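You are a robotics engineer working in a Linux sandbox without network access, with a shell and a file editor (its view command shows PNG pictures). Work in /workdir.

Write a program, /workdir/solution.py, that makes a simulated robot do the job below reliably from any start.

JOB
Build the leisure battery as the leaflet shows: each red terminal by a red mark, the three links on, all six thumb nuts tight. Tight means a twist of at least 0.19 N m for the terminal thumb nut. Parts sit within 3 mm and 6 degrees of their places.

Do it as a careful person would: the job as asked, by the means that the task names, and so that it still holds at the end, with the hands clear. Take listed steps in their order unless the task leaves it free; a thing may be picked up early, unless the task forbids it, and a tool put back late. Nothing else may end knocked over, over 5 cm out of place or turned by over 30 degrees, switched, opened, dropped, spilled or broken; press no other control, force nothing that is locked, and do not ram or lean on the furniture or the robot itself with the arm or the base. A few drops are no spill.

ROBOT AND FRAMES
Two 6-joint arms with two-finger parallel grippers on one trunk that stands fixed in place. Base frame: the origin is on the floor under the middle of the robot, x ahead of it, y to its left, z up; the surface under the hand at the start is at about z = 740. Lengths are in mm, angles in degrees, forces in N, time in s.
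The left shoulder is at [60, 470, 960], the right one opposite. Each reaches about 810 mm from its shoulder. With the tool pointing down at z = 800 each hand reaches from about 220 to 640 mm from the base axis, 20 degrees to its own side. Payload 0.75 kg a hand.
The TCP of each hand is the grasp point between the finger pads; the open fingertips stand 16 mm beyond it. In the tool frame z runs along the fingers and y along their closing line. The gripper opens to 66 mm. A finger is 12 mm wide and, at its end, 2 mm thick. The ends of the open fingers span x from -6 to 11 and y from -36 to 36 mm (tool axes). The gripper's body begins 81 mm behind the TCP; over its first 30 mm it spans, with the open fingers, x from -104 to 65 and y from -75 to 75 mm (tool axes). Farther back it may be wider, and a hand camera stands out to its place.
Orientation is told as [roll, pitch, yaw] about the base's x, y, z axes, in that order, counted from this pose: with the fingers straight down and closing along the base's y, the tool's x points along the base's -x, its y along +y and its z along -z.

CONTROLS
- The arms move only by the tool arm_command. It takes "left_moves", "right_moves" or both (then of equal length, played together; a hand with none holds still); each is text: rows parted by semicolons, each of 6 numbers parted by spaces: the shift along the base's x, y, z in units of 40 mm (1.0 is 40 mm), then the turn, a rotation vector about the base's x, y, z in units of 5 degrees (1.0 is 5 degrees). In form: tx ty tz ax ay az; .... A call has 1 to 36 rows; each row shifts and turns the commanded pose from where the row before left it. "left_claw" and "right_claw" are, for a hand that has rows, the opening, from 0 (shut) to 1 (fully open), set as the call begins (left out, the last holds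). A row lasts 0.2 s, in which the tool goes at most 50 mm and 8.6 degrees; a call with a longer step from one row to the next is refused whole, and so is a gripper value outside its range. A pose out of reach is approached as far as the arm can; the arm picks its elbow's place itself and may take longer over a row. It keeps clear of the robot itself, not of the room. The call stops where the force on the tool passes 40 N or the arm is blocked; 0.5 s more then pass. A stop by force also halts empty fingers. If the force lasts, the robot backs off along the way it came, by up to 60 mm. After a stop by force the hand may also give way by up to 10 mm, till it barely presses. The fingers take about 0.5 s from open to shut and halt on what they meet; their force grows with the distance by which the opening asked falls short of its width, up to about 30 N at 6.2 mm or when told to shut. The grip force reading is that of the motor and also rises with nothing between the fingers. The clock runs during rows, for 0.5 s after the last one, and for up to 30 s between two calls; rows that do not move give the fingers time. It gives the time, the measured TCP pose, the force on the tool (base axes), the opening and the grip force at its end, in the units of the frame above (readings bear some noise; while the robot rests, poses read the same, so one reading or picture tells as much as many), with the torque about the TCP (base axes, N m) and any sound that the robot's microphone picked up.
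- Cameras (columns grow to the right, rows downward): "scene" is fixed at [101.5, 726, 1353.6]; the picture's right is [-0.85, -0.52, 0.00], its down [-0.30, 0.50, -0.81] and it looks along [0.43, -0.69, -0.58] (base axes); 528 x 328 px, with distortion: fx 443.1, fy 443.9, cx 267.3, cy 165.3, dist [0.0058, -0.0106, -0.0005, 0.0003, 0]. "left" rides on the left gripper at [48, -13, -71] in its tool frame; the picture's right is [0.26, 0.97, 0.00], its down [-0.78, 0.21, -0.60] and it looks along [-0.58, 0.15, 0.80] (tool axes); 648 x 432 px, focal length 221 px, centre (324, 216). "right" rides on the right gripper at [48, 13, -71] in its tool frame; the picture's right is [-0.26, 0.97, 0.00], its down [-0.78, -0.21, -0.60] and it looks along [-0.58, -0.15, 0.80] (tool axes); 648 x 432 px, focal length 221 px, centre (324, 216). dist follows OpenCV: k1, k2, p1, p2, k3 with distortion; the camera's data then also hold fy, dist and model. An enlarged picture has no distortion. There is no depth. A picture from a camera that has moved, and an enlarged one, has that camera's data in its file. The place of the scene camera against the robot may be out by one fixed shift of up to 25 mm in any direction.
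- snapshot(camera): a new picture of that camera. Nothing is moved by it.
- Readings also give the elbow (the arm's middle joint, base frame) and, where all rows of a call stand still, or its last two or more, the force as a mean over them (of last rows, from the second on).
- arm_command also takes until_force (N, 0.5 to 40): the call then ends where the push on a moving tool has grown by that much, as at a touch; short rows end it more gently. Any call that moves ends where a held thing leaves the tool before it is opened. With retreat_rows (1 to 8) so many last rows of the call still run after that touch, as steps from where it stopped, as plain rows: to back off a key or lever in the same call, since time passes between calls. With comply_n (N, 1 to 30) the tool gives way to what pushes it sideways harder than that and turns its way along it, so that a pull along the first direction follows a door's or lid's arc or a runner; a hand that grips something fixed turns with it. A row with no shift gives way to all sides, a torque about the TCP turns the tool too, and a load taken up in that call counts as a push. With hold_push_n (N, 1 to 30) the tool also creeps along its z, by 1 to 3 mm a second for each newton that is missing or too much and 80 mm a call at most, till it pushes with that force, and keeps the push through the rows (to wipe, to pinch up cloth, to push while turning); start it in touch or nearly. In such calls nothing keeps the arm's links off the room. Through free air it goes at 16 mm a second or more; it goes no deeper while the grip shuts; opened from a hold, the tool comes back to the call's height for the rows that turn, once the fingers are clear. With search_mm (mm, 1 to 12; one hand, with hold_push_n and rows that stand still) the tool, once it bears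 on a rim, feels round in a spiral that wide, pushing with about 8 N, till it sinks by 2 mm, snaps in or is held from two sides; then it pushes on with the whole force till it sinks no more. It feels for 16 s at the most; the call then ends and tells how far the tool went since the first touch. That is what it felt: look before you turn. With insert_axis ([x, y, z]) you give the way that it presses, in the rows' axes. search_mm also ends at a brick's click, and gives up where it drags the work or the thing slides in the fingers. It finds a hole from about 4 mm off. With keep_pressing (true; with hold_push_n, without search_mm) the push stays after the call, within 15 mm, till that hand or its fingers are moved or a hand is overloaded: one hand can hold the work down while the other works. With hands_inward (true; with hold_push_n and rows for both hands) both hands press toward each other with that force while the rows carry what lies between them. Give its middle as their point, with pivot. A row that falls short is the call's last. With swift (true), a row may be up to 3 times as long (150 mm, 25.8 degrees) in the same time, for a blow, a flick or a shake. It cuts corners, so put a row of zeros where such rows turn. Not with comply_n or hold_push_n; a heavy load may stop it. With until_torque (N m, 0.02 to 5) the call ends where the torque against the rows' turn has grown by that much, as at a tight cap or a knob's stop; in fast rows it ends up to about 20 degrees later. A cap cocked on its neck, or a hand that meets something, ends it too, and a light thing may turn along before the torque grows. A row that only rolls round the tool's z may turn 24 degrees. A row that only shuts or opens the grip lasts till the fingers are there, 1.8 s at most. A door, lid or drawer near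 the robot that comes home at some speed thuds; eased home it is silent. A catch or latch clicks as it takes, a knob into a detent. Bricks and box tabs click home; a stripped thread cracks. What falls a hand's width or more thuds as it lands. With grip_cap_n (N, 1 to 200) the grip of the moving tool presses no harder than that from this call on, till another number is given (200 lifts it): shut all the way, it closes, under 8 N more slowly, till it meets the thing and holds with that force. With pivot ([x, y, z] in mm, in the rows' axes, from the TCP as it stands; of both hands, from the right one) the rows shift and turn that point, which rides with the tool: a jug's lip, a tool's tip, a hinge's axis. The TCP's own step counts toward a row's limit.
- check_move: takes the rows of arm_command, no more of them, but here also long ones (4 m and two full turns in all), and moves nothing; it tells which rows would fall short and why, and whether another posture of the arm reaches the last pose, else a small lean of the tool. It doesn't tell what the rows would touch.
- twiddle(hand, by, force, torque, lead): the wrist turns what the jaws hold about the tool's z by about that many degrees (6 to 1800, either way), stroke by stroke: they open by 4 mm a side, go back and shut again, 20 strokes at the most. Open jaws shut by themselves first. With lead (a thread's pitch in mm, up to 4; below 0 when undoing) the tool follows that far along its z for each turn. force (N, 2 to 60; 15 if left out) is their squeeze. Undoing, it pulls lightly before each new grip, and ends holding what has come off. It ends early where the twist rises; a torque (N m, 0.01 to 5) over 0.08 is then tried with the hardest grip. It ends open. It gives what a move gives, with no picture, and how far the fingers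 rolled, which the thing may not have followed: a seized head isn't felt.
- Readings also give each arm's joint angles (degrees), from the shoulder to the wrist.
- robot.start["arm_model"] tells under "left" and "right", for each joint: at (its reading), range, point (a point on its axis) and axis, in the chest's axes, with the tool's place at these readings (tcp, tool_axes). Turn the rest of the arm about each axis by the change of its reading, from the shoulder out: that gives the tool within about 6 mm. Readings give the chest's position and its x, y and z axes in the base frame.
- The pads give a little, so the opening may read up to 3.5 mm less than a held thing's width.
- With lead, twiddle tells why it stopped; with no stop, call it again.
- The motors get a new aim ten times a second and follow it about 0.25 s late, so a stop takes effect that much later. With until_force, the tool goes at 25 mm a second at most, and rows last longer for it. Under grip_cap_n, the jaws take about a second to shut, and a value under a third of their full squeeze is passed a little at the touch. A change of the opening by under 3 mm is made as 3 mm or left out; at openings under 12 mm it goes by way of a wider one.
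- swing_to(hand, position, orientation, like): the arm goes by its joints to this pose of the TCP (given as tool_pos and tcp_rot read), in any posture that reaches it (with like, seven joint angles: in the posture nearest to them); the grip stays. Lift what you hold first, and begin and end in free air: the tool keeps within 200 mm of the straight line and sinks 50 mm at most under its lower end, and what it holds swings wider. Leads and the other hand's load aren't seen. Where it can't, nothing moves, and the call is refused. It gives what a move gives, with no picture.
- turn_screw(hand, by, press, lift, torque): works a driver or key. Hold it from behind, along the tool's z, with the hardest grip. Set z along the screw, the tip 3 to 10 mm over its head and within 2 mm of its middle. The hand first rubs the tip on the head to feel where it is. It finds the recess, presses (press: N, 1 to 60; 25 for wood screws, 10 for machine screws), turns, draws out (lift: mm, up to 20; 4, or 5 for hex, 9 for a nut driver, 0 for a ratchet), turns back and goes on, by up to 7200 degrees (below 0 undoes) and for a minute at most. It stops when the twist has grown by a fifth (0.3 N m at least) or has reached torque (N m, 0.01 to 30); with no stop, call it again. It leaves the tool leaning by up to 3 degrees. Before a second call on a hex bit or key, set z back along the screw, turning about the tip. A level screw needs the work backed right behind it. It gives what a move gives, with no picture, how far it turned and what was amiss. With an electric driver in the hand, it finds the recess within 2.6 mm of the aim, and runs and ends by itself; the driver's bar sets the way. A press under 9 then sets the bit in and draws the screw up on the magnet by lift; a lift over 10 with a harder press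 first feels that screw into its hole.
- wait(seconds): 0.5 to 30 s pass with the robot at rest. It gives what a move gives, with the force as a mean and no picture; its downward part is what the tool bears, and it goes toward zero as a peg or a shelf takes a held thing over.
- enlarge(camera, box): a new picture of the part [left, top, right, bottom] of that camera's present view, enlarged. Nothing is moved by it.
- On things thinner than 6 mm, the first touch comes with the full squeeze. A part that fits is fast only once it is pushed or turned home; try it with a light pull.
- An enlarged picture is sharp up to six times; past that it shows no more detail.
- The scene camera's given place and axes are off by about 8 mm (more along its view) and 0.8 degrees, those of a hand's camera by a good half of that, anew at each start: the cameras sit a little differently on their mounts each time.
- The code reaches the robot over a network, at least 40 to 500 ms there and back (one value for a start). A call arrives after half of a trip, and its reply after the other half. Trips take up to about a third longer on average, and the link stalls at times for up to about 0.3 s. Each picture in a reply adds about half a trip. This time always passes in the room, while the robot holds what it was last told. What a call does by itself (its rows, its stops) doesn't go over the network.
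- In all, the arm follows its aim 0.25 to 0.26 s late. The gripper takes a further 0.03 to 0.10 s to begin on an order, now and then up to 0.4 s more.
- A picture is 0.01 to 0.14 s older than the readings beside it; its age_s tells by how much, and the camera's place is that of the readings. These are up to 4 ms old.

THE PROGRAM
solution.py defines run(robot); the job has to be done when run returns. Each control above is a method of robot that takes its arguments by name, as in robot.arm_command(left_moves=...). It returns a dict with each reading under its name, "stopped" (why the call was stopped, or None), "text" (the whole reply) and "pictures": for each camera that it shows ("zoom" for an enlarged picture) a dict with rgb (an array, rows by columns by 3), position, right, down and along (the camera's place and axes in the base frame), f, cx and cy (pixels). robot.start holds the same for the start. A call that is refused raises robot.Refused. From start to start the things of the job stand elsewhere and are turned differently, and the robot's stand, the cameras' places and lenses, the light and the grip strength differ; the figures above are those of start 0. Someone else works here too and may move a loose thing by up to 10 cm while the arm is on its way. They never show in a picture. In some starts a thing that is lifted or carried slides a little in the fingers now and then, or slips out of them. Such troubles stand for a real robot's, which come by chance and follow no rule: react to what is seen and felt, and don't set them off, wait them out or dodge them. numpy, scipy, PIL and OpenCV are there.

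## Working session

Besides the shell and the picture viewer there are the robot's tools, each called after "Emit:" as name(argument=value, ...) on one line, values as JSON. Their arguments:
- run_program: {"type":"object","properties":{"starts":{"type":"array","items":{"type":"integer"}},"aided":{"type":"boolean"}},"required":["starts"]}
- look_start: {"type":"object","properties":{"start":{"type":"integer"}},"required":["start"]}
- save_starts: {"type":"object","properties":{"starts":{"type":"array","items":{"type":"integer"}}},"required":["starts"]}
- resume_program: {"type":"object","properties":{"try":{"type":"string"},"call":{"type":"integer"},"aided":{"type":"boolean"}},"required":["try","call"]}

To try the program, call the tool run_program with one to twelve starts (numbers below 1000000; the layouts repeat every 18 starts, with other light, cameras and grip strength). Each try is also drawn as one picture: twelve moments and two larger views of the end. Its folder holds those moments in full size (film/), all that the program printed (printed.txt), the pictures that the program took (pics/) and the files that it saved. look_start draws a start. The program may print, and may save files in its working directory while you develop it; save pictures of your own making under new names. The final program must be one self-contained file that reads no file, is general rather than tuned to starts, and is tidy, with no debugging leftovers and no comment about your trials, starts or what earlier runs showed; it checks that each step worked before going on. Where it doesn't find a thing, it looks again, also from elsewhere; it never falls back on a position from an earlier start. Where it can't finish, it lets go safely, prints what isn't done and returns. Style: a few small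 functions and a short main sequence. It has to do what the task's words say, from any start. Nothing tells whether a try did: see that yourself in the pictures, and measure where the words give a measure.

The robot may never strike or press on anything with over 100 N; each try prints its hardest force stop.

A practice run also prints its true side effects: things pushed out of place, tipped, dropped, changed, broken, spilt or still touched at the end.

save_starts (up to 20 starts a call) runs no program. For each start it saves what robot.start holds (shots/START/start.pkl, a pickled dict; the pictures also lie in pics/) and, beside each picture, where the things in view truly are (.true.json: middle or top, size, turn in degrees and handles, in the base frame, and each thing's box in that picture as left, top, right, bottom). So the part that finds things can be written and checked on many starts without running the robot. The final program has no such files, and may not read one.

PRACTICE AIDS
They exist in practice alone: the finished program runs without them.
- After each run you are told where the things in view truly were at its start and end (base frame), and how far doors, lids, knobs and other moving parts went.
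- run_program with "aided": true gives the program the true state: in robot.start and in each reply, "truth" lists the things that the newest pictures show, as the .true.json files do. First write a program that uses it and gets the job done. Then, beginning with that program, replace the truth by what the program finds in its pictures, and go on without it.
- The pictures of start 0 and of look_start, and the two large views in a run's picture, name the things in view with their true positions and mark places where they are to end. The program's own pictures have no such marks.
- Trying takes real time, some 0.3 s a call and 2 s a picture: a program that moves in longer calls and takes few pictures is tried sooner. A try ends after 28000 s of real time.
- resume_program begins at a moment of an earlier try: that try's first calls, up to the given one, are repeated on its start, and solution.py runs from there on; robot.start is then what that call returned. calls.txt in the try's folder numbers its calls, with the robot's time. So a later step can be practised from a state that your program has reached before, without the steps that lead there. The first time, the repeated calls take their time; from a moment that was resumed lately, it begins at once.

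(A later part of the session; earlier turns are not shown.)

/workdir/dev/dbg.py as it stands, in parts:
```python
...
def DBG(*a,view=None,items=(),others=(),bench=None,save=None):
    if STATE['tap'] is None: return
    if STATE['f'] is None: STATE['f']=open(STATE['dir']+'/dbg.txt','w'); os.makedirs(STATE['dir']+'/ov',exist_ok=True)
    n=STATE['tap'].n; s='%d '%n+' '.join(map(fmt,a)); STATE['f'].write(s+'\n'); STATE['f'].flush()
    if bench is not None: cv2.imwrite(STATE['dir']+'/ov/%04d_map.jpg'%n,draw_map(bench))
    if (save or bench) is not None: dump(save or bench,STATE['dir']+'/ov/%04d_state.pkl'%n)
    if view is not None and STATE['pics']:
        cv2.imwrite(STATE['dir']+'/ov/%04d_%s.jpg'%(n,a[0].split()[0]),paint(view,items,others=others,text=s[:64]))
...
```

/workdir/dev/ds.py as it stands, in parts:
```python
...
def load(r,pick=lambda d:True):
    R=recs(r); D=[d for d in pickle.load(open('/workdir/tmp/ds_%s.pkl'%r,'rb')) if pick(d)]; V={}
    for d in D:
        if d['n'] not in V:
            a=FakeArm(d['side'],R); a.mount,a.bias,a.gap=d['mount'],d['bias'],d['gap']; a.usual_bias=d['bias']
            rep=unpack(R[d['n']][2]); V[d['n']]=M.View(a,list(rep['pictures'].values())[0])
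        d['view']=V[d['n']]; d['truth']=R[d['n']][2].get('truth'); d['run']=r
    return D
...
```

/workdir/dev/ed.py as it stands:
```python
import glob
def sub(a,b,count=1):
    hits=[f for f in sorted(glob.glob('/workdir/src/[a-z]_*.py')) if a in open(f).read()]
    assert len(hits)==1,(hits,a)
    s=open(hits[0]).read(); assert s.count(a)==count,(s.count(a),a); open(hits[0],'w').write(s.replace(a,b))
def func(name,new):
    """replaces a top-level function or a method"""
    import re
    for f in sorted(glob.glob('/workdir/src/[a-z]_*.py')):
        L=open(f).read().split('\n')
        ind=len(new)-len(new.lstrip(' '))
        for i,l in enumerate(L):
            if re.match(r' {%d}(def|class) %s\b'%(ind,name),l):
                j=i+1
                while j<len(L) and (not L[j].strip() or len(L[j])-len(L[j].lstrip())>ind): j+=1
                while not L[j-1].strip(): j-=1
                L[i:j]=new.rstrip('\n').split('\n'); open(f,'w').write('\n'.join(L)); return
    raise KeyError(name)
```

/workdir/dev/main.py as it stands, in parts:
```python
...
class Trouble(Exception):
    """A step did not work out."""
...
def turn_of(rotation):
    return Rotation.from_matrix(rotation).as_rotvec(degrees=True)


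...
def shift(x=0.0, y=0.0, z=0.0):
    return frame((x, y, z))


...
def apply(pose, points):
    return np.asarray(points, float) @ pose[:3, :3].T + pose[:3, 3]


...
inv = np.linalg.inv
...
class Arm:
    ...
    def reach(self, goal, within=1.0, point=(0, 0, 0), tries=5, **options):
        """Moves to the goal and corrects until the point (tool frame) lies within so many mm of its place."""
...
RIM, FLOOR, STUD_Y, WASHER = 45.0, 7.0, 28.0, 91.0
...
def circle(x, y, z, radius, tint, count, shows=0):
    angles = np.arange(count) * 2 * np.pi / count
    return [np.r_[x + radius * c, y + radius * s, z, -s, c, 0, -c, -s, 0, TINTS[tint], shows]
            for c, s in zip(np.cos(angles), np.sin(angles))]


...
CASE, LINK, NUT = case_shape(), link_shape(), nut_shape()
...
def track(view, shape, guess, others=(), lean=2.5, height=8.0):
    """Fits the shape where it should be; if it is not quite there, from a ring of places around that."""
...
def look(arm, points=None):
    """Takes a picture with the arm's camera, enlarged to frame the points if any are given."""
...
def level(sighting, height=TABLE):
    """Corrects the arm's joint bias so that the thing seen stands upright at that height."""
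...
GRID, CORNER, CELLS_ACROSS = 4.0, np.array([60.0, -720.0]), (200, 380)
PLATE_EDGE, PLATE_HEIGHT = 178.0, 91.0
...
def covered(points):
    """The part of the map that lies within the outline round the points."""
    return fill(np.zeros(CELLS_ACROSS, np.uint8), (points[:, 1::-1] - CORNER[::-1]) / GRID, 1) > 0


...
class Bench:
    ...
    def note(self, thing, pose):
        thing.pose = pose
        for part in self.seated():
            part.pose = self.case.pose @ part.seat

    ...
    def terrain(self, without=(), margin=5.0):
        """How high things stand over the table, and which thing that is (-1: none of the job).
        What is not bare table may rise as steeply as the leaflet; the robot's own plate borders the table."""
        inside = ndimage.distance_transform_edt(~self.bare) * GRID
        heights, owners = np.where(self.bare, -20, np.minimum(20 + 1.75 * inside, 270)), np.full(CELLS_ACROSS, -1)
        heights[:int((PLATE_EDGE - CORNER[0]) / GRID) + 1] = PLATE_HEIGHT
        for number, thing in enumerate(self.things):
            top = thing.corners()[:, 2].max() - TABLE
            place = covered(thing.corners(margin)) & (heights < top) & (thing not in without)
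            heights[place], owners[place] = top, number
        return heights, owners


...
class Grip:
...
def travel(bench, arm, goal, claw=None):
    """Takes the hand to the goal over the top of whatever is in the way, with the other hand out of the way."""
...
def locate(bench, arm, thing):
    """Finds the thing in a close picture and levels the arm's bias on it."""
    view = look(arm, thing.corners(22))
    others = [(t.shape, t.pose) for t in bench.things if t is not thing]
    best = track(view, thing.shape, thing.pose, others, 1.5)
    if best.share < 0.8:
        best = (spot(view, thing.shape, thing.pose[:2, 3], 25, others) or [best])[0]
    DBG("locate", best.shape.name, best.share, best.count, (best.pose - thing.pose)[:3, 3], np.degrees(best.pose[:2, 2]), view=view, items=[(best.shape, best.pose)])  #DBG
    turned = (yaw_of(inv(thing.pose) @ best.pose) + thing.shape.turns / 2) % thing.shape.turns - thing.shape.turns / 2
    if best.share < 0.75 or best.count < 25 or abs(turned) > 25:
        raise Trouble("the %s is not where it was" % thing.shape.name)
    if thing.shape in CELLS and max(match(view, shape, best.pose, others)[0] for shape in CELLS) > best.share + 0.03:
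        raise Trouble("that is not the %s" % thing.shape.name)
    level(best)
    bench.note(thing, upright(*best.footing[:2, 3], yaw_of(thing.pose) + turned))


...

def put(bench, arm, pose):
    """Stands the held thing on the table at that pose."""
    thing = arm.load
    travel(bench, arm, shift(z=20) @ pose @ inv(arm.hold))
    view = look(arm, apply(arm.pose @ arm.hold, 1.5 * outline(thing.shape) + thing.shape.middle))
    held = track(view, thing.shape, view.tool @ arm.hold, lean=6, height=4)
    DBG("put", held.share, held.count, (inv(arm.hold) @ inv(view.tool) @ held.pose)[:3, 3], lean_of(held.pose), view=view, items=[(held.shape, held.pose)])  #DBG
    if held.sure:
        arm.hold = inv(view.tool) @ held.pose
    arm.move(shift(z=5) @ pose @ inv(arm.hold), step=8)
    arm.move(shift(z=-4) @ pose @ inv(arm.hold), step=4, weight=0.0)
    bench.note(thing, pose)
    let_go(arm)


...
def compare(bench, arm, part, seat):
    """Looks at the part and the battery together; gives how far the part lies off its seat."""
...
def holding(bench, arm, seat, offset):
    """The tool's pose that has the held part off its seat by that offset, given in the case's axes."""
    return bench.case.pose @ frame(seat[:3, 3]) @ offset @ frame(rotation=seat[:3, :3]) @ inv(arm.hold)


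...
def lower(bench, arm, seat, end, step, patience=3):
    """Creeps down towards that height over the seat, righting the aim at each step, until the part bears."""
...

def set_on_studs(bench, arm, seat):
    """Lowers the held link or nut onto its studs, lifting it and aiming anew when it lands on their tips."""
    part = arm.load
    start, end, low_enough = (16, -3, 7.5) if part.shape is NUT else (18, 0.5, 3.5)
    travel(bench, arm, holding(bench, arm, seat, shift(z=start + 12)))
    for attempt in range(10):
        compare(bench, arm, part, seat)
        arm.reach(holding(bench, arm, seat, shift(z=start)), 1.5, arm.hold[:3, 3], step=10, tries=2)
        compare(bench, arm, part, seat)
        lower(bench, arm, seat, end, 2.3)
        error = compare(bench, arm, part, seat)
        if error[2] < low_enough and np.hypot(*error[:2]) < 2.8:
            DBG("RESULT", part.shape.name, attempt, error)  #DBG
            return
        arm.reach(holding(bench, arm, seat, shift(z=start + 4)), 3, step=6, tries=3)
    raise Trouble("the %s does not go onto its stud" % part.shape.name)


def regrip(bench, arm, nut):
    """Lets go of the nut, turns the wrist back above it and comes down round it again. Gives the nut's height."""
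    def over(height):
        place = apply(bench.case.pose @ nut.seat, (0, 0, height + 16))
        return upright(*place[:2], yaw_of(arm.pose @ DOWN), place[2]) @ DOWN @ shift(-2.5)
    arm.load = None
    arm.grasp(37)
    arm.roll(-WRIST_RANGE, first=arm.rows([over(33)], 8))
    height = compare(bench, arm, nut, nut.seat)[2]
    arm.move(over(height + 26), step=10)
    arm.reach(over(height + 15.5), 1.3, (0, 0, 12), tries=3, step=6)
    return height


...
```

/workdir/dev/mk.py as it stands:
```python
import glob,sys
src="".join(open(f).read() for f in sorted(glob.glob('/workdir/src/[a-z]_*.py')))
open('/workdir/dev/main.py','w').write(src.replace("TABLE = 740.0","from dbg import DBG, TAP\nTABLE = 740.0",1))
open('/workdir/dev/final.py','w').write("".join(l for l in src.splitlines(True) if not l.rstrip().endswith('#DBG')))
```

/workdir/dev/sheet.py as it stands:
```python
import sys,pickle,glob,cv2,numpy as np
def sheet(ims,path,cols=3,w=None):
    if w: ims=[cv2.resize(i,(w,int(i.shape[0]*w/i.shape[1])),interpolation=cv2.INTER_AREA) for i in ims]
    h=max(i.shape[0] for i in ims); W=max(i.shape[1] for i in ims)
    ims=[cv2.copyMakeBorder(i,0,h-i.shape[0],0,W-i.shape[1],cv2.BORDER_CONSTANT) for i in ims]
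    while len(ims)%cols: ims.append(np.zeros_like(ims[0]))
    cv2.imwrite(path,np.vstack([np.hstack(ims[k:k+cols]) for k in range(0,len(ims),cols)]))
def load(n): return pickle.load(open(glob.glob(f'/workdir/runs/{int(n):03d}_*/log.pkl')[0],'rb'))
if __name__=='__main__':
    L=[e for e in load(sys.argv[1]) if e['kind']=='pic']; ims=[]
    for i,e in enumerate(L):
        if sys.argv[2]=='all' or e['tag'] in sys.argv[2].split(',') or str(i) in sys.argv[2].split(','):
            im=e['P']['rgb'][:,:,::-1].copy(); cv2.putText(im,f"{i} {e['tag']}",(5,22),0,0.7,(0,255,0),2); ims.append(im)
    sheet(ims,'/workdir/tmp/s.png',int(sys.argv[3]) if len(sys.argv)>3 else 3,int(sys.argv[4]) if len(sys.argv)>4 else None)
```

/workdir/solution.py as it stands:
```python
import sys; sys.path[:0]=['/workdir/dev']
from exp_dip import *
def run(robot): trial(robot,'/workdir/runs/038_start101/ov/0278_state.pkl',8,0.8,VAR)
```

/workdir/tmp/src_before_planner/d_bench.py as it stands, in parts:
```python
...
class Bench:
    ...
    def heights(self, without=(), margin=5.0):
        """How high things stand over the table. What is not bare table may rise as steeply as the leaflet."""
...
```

View /workdir/tmp/s.png

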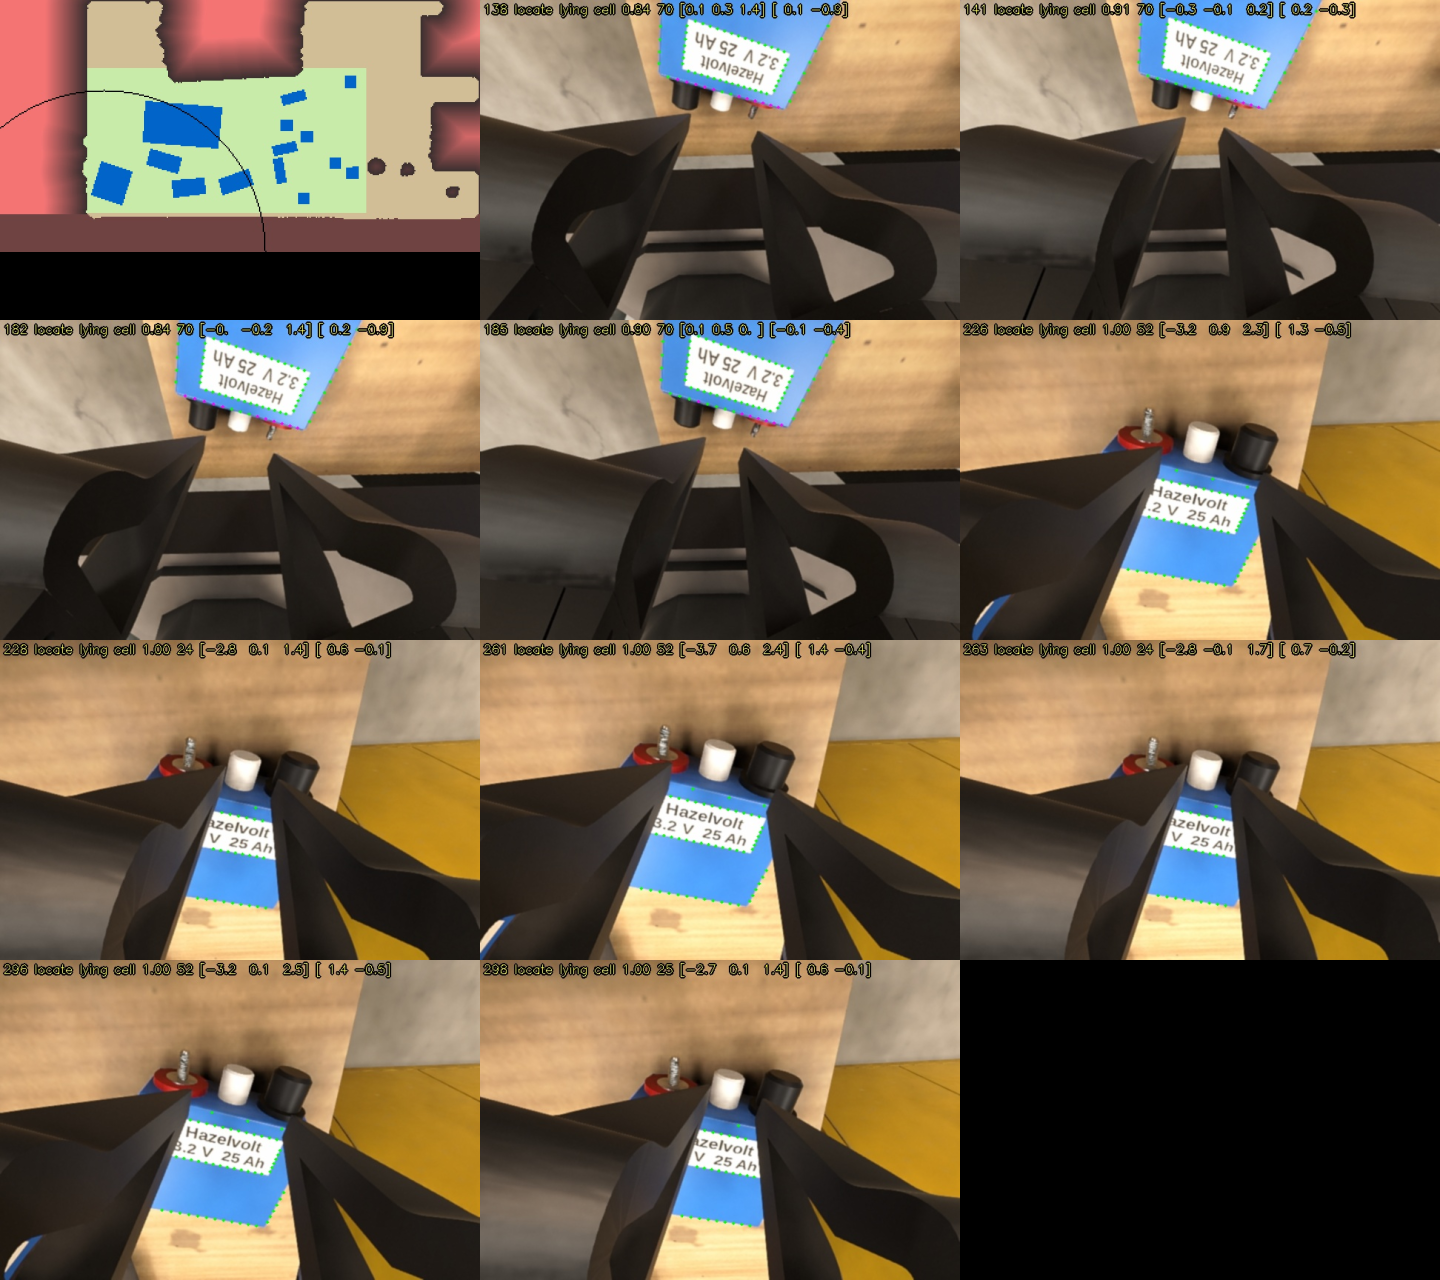

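```bash
cd /workdir/dev; python3 - <<'E'
from ed import *
sub('''        heights[:int((PLATE_EDGE - CORNER[0]) / GRID) + 1] = PLATE_HEIGHT
''','''        heights[:int((PLATE_EDGE - CORNER[0]) / GRID) + 1] = PLATE_HEIGHT
        for arm in self.arms:
            heights[covered(arm.shoulder + np.array(circle(0, 0, 0, 92, "any", 12))[:, :3])] = 240
''')
sub("the robot's own plate borders the table.","the robot's plate and shoulders border it.")
sub("best.count < 25 or","best.count < 18 or")
sub('''def put(bench, arm, pose):''','''def in_hand(view, arm, others=()):
    """Fits the held thing, which may have slid along the fingers."""
    found = []
    for slide in (0, -6, 5, -12):
        found.append(track(view, arm.load.shape, view.tool @ shift(z=slide) @ arm.hold, others, lean=4, height=4))
        if found[-1].share > 0.8:
            break
    return max(found, key=lambda s: s.share)


def put(bench, arm, pose):''')
sub("    held = track(view, thing.shape, view.tool @ arm.hold, lean=6, height=4)\n","    held = in_hand(view, arm)\n")
func('compare','''def compare(bench, arm, part, seat, least=0.6):
    """Looks at the part and the battery together; gives how far the part lies off its seat."""
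    case = bench.case
    if arm.load:
        part.pose = arm.pose @ arm.hold
    middle = shift(seat[0, 3] / 2, 0, RIM) if part.shape.heavy else seat
    around = apply(case.pose @ middle, list(product((-75, 75), (-55, 55), [0])))
    view = look(arm, np.vstack([apply(part.pose, part.shape.edges[:, :3]), around]))
    battery = track(view, bench.battery(part), case.pose, [(part.shape, part.pose)])
    others = [(battery.shape, battery.pose)]
    seen = in_hand(view, arm, others) if arm.load else track(
        view, part.shape, battery.pose @ inv(case.pose) @ part.pose, others, lean=1, height=4)
    error = inv(battery.pose @ seat) @ seen.pose
    DBG("compare", seen.share, seen.count, battery.share, battery.count, "err", error[:3, 3], turn_of(error[:3, :3]), "case", (battery.pose - case.pose)[:3, 3], "hold", (inv(view.tool) @ seen.pose)[:3, 3], view=view, items=[(seen.shape, seen.pose), (battery.shape, battery.pose)])  #DBG
    if battery.share < 0.65 or battery.count < 20:
        raise Trouble("the case is not where it was")
    if seen.share < least:
        raise Trouble("the %s is not as it should be" % part.shape.name)
    arm.hold = inv(view.tool) @ seen.pose
    level(battery)
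    bench.note(case, battery.footing)
    part.pose = case.pose @ seat @ error
    return apply(error, part.shape.middle) - part.shape.middle
''')
func('set_on_studs','''def set_on_studs(bench, arm, seat):
    """Lowers the held link or nut onto its studs, lifting it and aiming anew when it lands on their tips.
    A nut that won't lift is held by its thread."""
    part = arm.load
    start, end, low_enough = (16, 3.5, 8.9) if part.shape is NUT else (18, 0.5, 4.4)
    travel(bench, arm, holding(bench, arm, seat, shift(z=start + 12)))
    for attempt in range(10):
        if compare(bench, arm, part, seat)[2] < 10.5 and part.shape is NUT:
            return
        arm.reach(holding(bench, arm, seat, shift(z=start)), 1.5, arm.hold[:3, 3], step=10, tries=2)
        compare(bench, arm, part, seat)
        lower(bench, arm, seat, end, 2.3)
        error = compare(bench, arm, part, seat)
        aside = np.hypot(*error[:2])
        if error[2] + aside / 2 < low_enough and aside < 2.8:
            DBG("RESULT", part.shape.name, attempt, error)  #DBG
            return
        arm.reach(holding(bench, arm, seat, shift(z=start + 4)), 3, step=6, tries=2)
    raise Trouble("the %s does not go onto its stud" % part.shape.name)
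''')
sub("arm.reach(over(height + 15.5), 1.3,","arm.reach(over(max(height + 13.5, 15)), 1.3,")
E
python3 mk.py; cd ..; ls runs/034_start7 runs/034_start7/* | head -60; cat dev/tfall.py; cat dev/dbg.py
```

```text
runs/034_start7/calls.txt
runs/034_start7/dbg.txt
runs/034_start7/film.png
runs/034_start7/printed.txt
runs/034_start7/solution.py
runs/034_start7/tap.pkl

runs/034_start7:
calls.txt
dbg.txt
film
film.png
ov
pics
printed.txt
solution.py
tap.pkl

runs/034_start7/film:
00_33s.png
01_52s.png
02_70s.png
03_90s.png
04_107s.png
05_127s.png
06_161s.png
07_191s.png
08_233s.png
09_278s.png
10_332s.png
11_387s.png

runs/034_start7/ov:

runs/034_start7/pics:
206_right.json
206_right.png
207_zoom.json
207_zoom.png
209_right.json
209_right.png
210_zoom.json
210_zoom.png
212_right.json
212_right.png
213_zoom.json
213_zoom.png
215_right.json
215_right.png
216_zoom.json
216_zoom.png
220_right.json
220_right.png
221_zoom.json
221_zoom.png
223_right.json
223_right.png
224_zoom.json
224_zoom.png
227_right.json
"""tfall.py RUN state from to : spots all shapes in recorded survey pictures and lists the groups"""
import sys; sys.path[:0]=['/workdir/dev']
from ds import *
from main import *
from exp_dip import load_state
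import time
np.set_printoptions(precision=1,suppress=True,linewidth=200)
R=recs(sys.argv[1])
class Rb: start=R[0][2]
B=Bench(Rb); load_state(B,sys.argv[2]); V=[]
for n in range(int(sys.argv[3]),int(sys.argv[4])):
    if R[n][0]=='snapshot' and R[n+1][0]=='enlarge':
        side=R[n][1]['camera']; arm=getattr(B,side); arm.gap=66; arm.bias=arm.usual_bias
        V+=[View(arm,unpack(R[n][2])['pictures'][side]),View(arm,unpack(R[n+1][2])['pictures']['zoom'])]
S=[]
for shape in (B.battery(),*CELLS,LINK,NUT,*FALLEN):
    t=time.time(); S+=[s for v in V for s in spot(v,shape,(420,v.camera[1,3]),380)]; print(shape.name,'%.1fs'%(time.time()-t),end='; ')
print(len(V))
G=group(S,15)
for g in G: print(g[0].footing[:2,3],'%.0f'%yaw_of(g[0].footing),' | '.join('%s %.2f/%d'%(s.shape.name,s.share,s.count) for s in g[:7]))
print([(t.shape.name,t.pose[:2,3].round().tolist()) for t in B.identify(G) if t.shape in FALLEN])
import numpy as np, cv2, os
np.set_printoptions(precision=1, suppress=True, linewidth=200)
STATE=dict(tap=None,n=0,f=None,dir='.',pics=True)
def fmt(a): return '%.2f'%a if isinstance(a,(float,np.floating)) else str(a)
def TAP(robot):
    from tap import Tap
    if STATE['tap'] is None: STATE['tap']=Tap(robot)
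    return STATE['tap']
def draw_map(B,extra=None):
    from main import CORNER,GRID
    h,o=B.terrain(); im=np.zeros((*h.shape,3),np.uint8); im[:]=np.clip(h,0,255)[...,None]*np.array([.3,.3,.8])+40
    im[B.bare]=(150,190,210); im[B.usable]=(170,235,200); im[o>=0]=(200,100,0)
    if extra is not None: im[extra]=im[extra]//2+np.array([100,0,100],np.uint8)
    im=np.ascontiguousarray(im); c=(np.array([60,470])-CORNER)/GRID; cv2.circle(im,(int(c[1]),int(c[0])),int(515/GRID),(0,0,0),1)
    return cv2.resize(im[::-1,::-1],None,fx=2,fy=2,interpolation=cv2.INTER_NEAREST)
def dump(B,path):
    import pickle
    pickle.dump(dict(arms=[{k:v for k,v in a.__dict__.items() if k in('mount','usual_bias','bias','slack','hold','weight')} for a in B.arms],things=[(t.shape.name,t.pose,t.home,t.seat) for t in B.things],bare=B.bare,usable=B.usable,surveys=B.surveys),open(path,'wb'))
def DBG(*a,view=None,items=(),others=(),bench=None,save=None):
    if STATE['tap'] is None: return
    if STATE['f'] is None: STATE['f']=open(STATE['dir']+'/dbg.txt','w'); os.makedirs(STATE['dir']+'/ov',exist_ok=True)
    n=STATE['tap'].n; s='%d '%n+' '.join(map(fmt,a)); STATE['f'].write(s+'\n'); STATE['f'].flush()
    if bench is not None: cv2.imwrite(STATE['dir']+'/ov/%04d_map.jpg'%n,draw_map(bench))
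    if (save or bench) is not None: dump(save or bench,STATE['dir']+'/ov/%04d_state.pkl'%n)
    if view is not None and STATE['pics']:
        cv2.imwrite(STATE['dir']+'/ov/%04d_%s.jpg'%(n,a[0].split()[0]),paint(view,items,others=others,text=s[:64]))
def paint(v,items=(),k=1,others=(),mask=False,text=None):
    from main import seek_edges,apply
    im=np.clip(v.rgb[:,:,::-1]*255,0,255).astype(np.uint8)
    if mask: im[v.clear==0]=im[v.clear==0]//2+np.array([60,0,60],np.uint8)
    im=cv2.resize(im,None,fx=k,fy=k,interpolation=cv2.INTER_CUBIC)
    for shape,pose,*lab in items:
        e=shape.edges[v.visible(shape,pose,list(others)+[(i[0],i[1]) for i in items if i[1] is not pose])]
        if not len(e): continue
        _,_,off,st=seek_edges(v,e,pose,1.8); U=v.pixels(apply(pose,e[:,:3]))
        for u,o,s in zip(U,off,st):
            cv2.circle(im,tuple(np.round(((u+0.5)*k-0.5)*4).astype(int).tolist()),6,(0,255,0) if abs(o)<1.8 and s>0.03 else (255,0,255),-1,cv2.LINE_AA,2)
        if lab: cv2.putText(im,lab[0],tuple((U.mean(0)*k+10).astype(int).tolist()),0,0.5,(255,0,0),1)
    if text: cv2.putText(im,text,(4,18),0,0.55,(0,0,0),3); cv2.putText(im,text,(4,18),0,0.55,(0,255,255),1)
    return im
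```

```bash
cd /workdir; ls runs/034_start7/pics | grep png | tr '\n' ' '; cat runs/034_start7/solution.py; cat dev/tap.py dev/ds.py; cd dev; python3 - <<'E'
import cv2,glob
from sheet import sheet
F=sorted(glob.glob('/workdir/runs/034_start7/pics/*zoom.png'))[:4]
sheet([cv2.imread(f) for f in F],'/workdir/tmp/s.png',2,720)
E
```

```text
206_right.png 207_zoom.png 209_right.png 210_zoom.png 212_right.png 213_zoom.png 215_right.png 216_zoom.png 220_right.png 221_zoom.png 223_right.png 224_zoom.png 227_right.png 228_zoom.png 230_right.png 231_zoom.png 233_right.png 234_zoom.png 236_right.png 237_zoom.png 242_zoom.png 245_zoom.png 250_zoom.png 254_zoom.png 257_zoom.png 262_zoom.png 266_zoom.png 270_zoom.png 274_zoom.png 278_zoom.png 281_zoom.png 285_zoom.png import sys; sys.path[:0]=['/workdir/dev']
from exp_dip import *
def run(robot):
    robot=TAP(robot); B=Bench(robot); load_state(B,'/workdir/runs/033_start7/ov/0142_state.pkl'); arm=B.right
    for lookouts in LOOKOUTS: B.look_round(arm,lookouts)
    for x,y in ((351,-200),(505,-258),(531,-214),(420,-140)):
        for yaw,h in ((0,815),(90,790),(-100,815)):
            arm.move(upright(x,y,yaw,h+20)@DOWN,claw=60); arm.reach(upright(x,y,yaw,h)@DOWN,3,tries=2)
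            look(arm,np.array(list(product((x-35,x+35),(y-35,y+35),(740,765)))))
        arm.move(shift(z=40)@arm.pose)
    for t in robot.last['truth']: print(t)
    B.park(arm)
"""records every call, for offline replay"""
import pickle, numpy as np, cv2, time, glob, copy
def pack(r):
    r=dict(r)
    if r.get('pictures'):
        r['pictures']={k:{**P,'rgb':cv2.imencode('.png',np.asarray(P['rgb']),[cv2.IMWRITE_PNG_COMPRESSION,1])[1]} for k,P in r['pictures'].items()}
    return r
def unpack(r):
    r=dict(r)
    if r.get('pictures'):
        r['pictures']={k:{**P,'rgb':cv2.imdecode(P['rgb'],cv2.IMREAD_COLOR)} for k,P in r['pictures'].items()}
    return r
class Tap:
    def __init__(s,robot):
        s.robot=robot; s.start=robot.start; s.Refused=robot.Refused; s.f=open('tap.pkl','wb'); s.n=0; s.put('start',{},robot.start); s.last=robot.start
    def put(s,name,k,r): pickle.dump((name,k,pack(r)),s.f); s.f.flush()
    def note(s,**k): s.put('note',k,{})
    def __getattr__(s,name):
        def f(**k):
            r=getattr(s.robot,name)(**k); s.n+=1; s.put(name,k,r); s.last=r; return r
        return f
def rundir(n): return glob.glob(f'/workdir/runs/{int(n):03d}_*')[0]
def records(n):
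    out=[]
    with open(rundir(n)+'/tap.pkl','rb') as f:
        while True:
            try: out.append(pickle.load(f))
            except (EOFError,pickle.UnpicklingError): return out
import pickle,sys
from replay import *
import main as M, dbg
class FakeArm(M.Arm):
    def __init__(s,side,R):
        class Rb: start=R[0][2]
        super().__init__(Rb,side)
def load(r,pick=lambda d:True):
    R=recs(r); D=[d for d in pickle.load(open('/workdir/tmp/ds_%s.pkl'%r,'rb')) if pick(d)]; V={}
    for d in D:
        if d['n'] not in V:
            a=FakeArm(d['side'],R); a.mount,a.bias,a.gap=d['mount'],d['bias'],d['gap']; a.usual_bias=d['bias']
            rep=unpack(R[d['n']][2]); V[d['n']]=M.View(a,list(rep['pictures'].values())[0])
        d['view']=V[d['n']]; d['truth']=R[d['n']][2].get('truth'); d['run']=r
    return D
def renew(s):
    for t in (M.LINK,M.NUT,*M.CELLS):
        if t.name==s.name: return t
    n=len(M.CASE.edges); parts=[(M.CASE,np.eye(4))]; nb=2
    while n<len(s.edges):
        k=int(np.argmin(abs(np.array(M.BAY_X)-s.edges[n:n+46,0].mean()))); parts.append(M.STEPS[k]); n+=(178,182,182,178)[k]; nb+=4
    j=M.joined(parts); j.blocks=np.vstack([j.blocks,s.blocks[nb:]]); return j
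```

View /workdir/tmp/s.png

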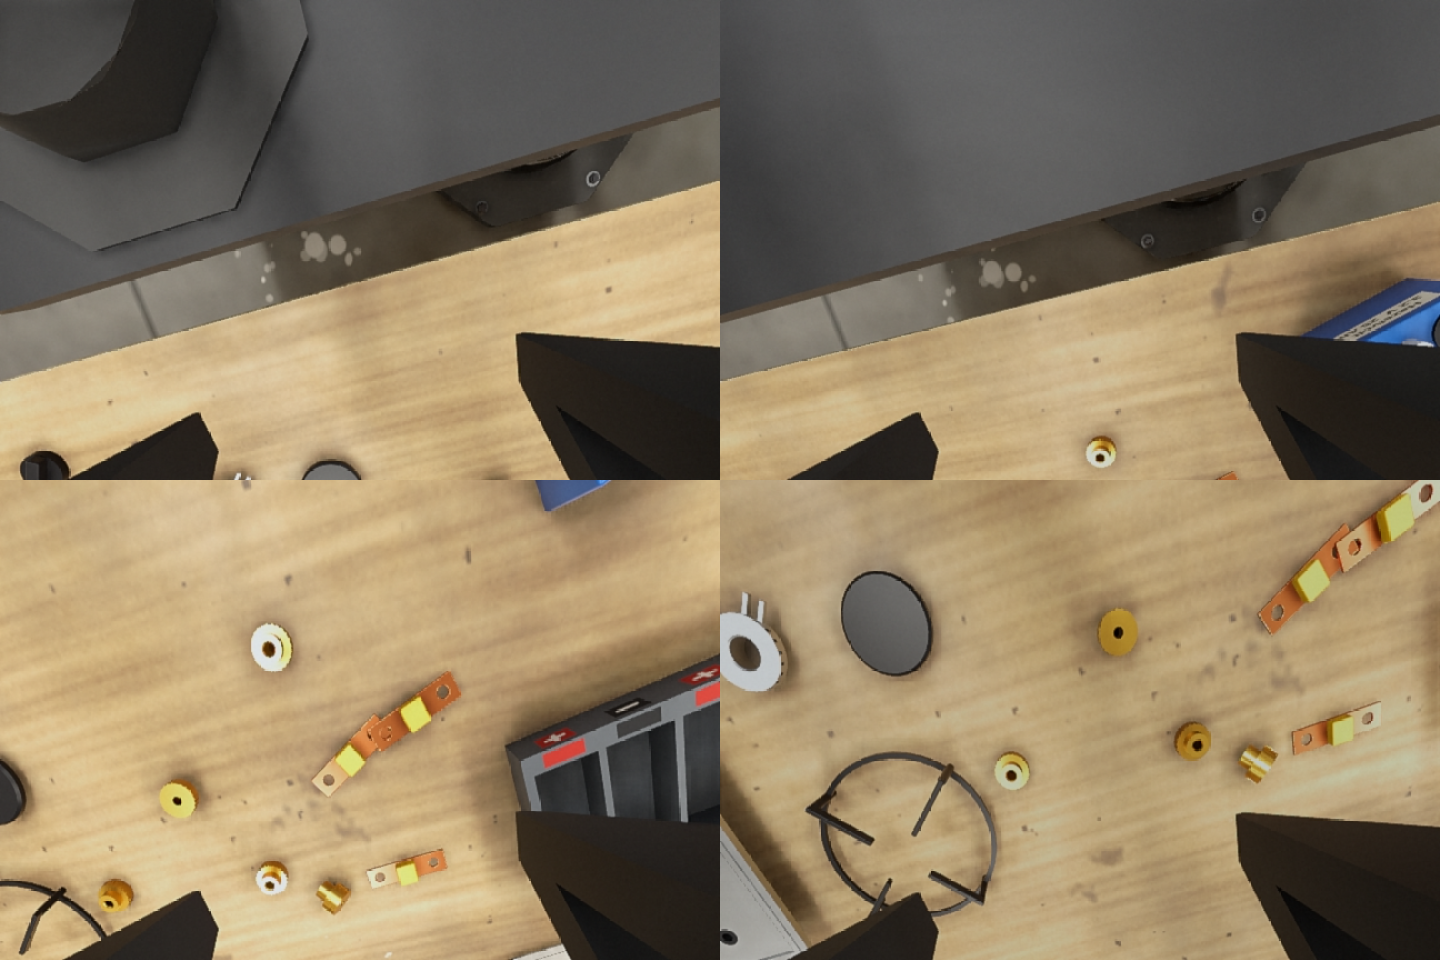

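```bash
cd /workdir/dev; python3 - <<'E'
import cv2,glob
from sheet import sheet
F=sorted(glob.glob('/workdir/runs/034_start7/pics/*zoom.png'))[10:19]
sheet([cv2.imread(f) for f in F],'/workdir/tmp/s.png',3,480)
E
grep -E "nut|link" /workdir/runs/034_start7/printed.txt | cut -c1-260 | head -12
```

```text
{'name': 'link cell', 'centre': [297.0, 10.0, 789.0], 'size': [40.0, 90.0, 98.0], 'yaw': -162.0, 'tilt': 0, 'foot_top_z': [740.0, 838.0]}
{'name': 'link cell', 'centre': [286.0, 247.0, 789.0], 'size': [40.0, 90.0, 98.0], 'yaw': -146.0, 'tilt': 0, 'foot_top_z': [740.0, 838.0]}
{'name': 'copper cell link', 'centre': [430.0, -170.0, 746.0], 'size': [66.0, 18.0, 13.0], 'yaw': 120.0, 'tilt': 0, 'foot_top_z': [740.0, 753.0]}
{'name': 'copper cell link', 'centre': [412.0, -119.0, 748.0], 'size': [66.0, 18.0, 13.0], 'yaw': 109.0, 'tilt': 3, 'foot_top_z': [740.0, 757.0]}
{'name': 'copper cell link', 'centre': [528.0, -148.0, 746.0], 'size': [66.0, 18.0, 13.0], 'yaw': -87.0, 'tilt': 0, 'foot_top_z': [740.0, 753.0]}
{'name': 'terminal thumb nut', 'centre': [422.0, -299.0, 751.0], 'size': [25.0, 25.0, 22.0], 'yaw': 127.0, 'tilt': 0, 'foot_top_z': [740.0, 762.0]}
{'name': 'terminal thumb nut', 'centre': [351.0, -200.0, 751.0], 'size': [25.0, 25.0, 22.0], 'yaw': 173.0, 'tilt': 180, 'foot_top_z': [740.0, 762.0]}
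{'name': 'terminal thumb nut', 'centre': [487.0, -395.0, 751.0], 'size': [25.0, 25.0, 22.0], 'yaw': 23.0, 'tilt': 180, 'foot_top_z': [740.0, 762.0]}
{'name': 'terminal thumb nut', 'centre': [505.0, -258.0, 751.0], 'size': [25.0, 25.0, 22.0], 'yaw': -54.0, 'tilt': 180, 'foot_top_z': [740.0, 762.0]}
{'name': 'terminal thumb nut', 'centre': [647.0, -191.0, 752.0], 'size': [25.0, 25.0, 22.0], 'yaw': 135.0, 'tilt': 90, 'foot_top_z': [737.0, 767.0]}
{'name': 'terminal thumb nut', 'centre': [531.0, -214.0, 751.0], 'size': [25.0, 25.0, 22.0], 'yaw': -38.0, 'tilt': 66, 'foot_top_z': [733.0, 770.0]}
```

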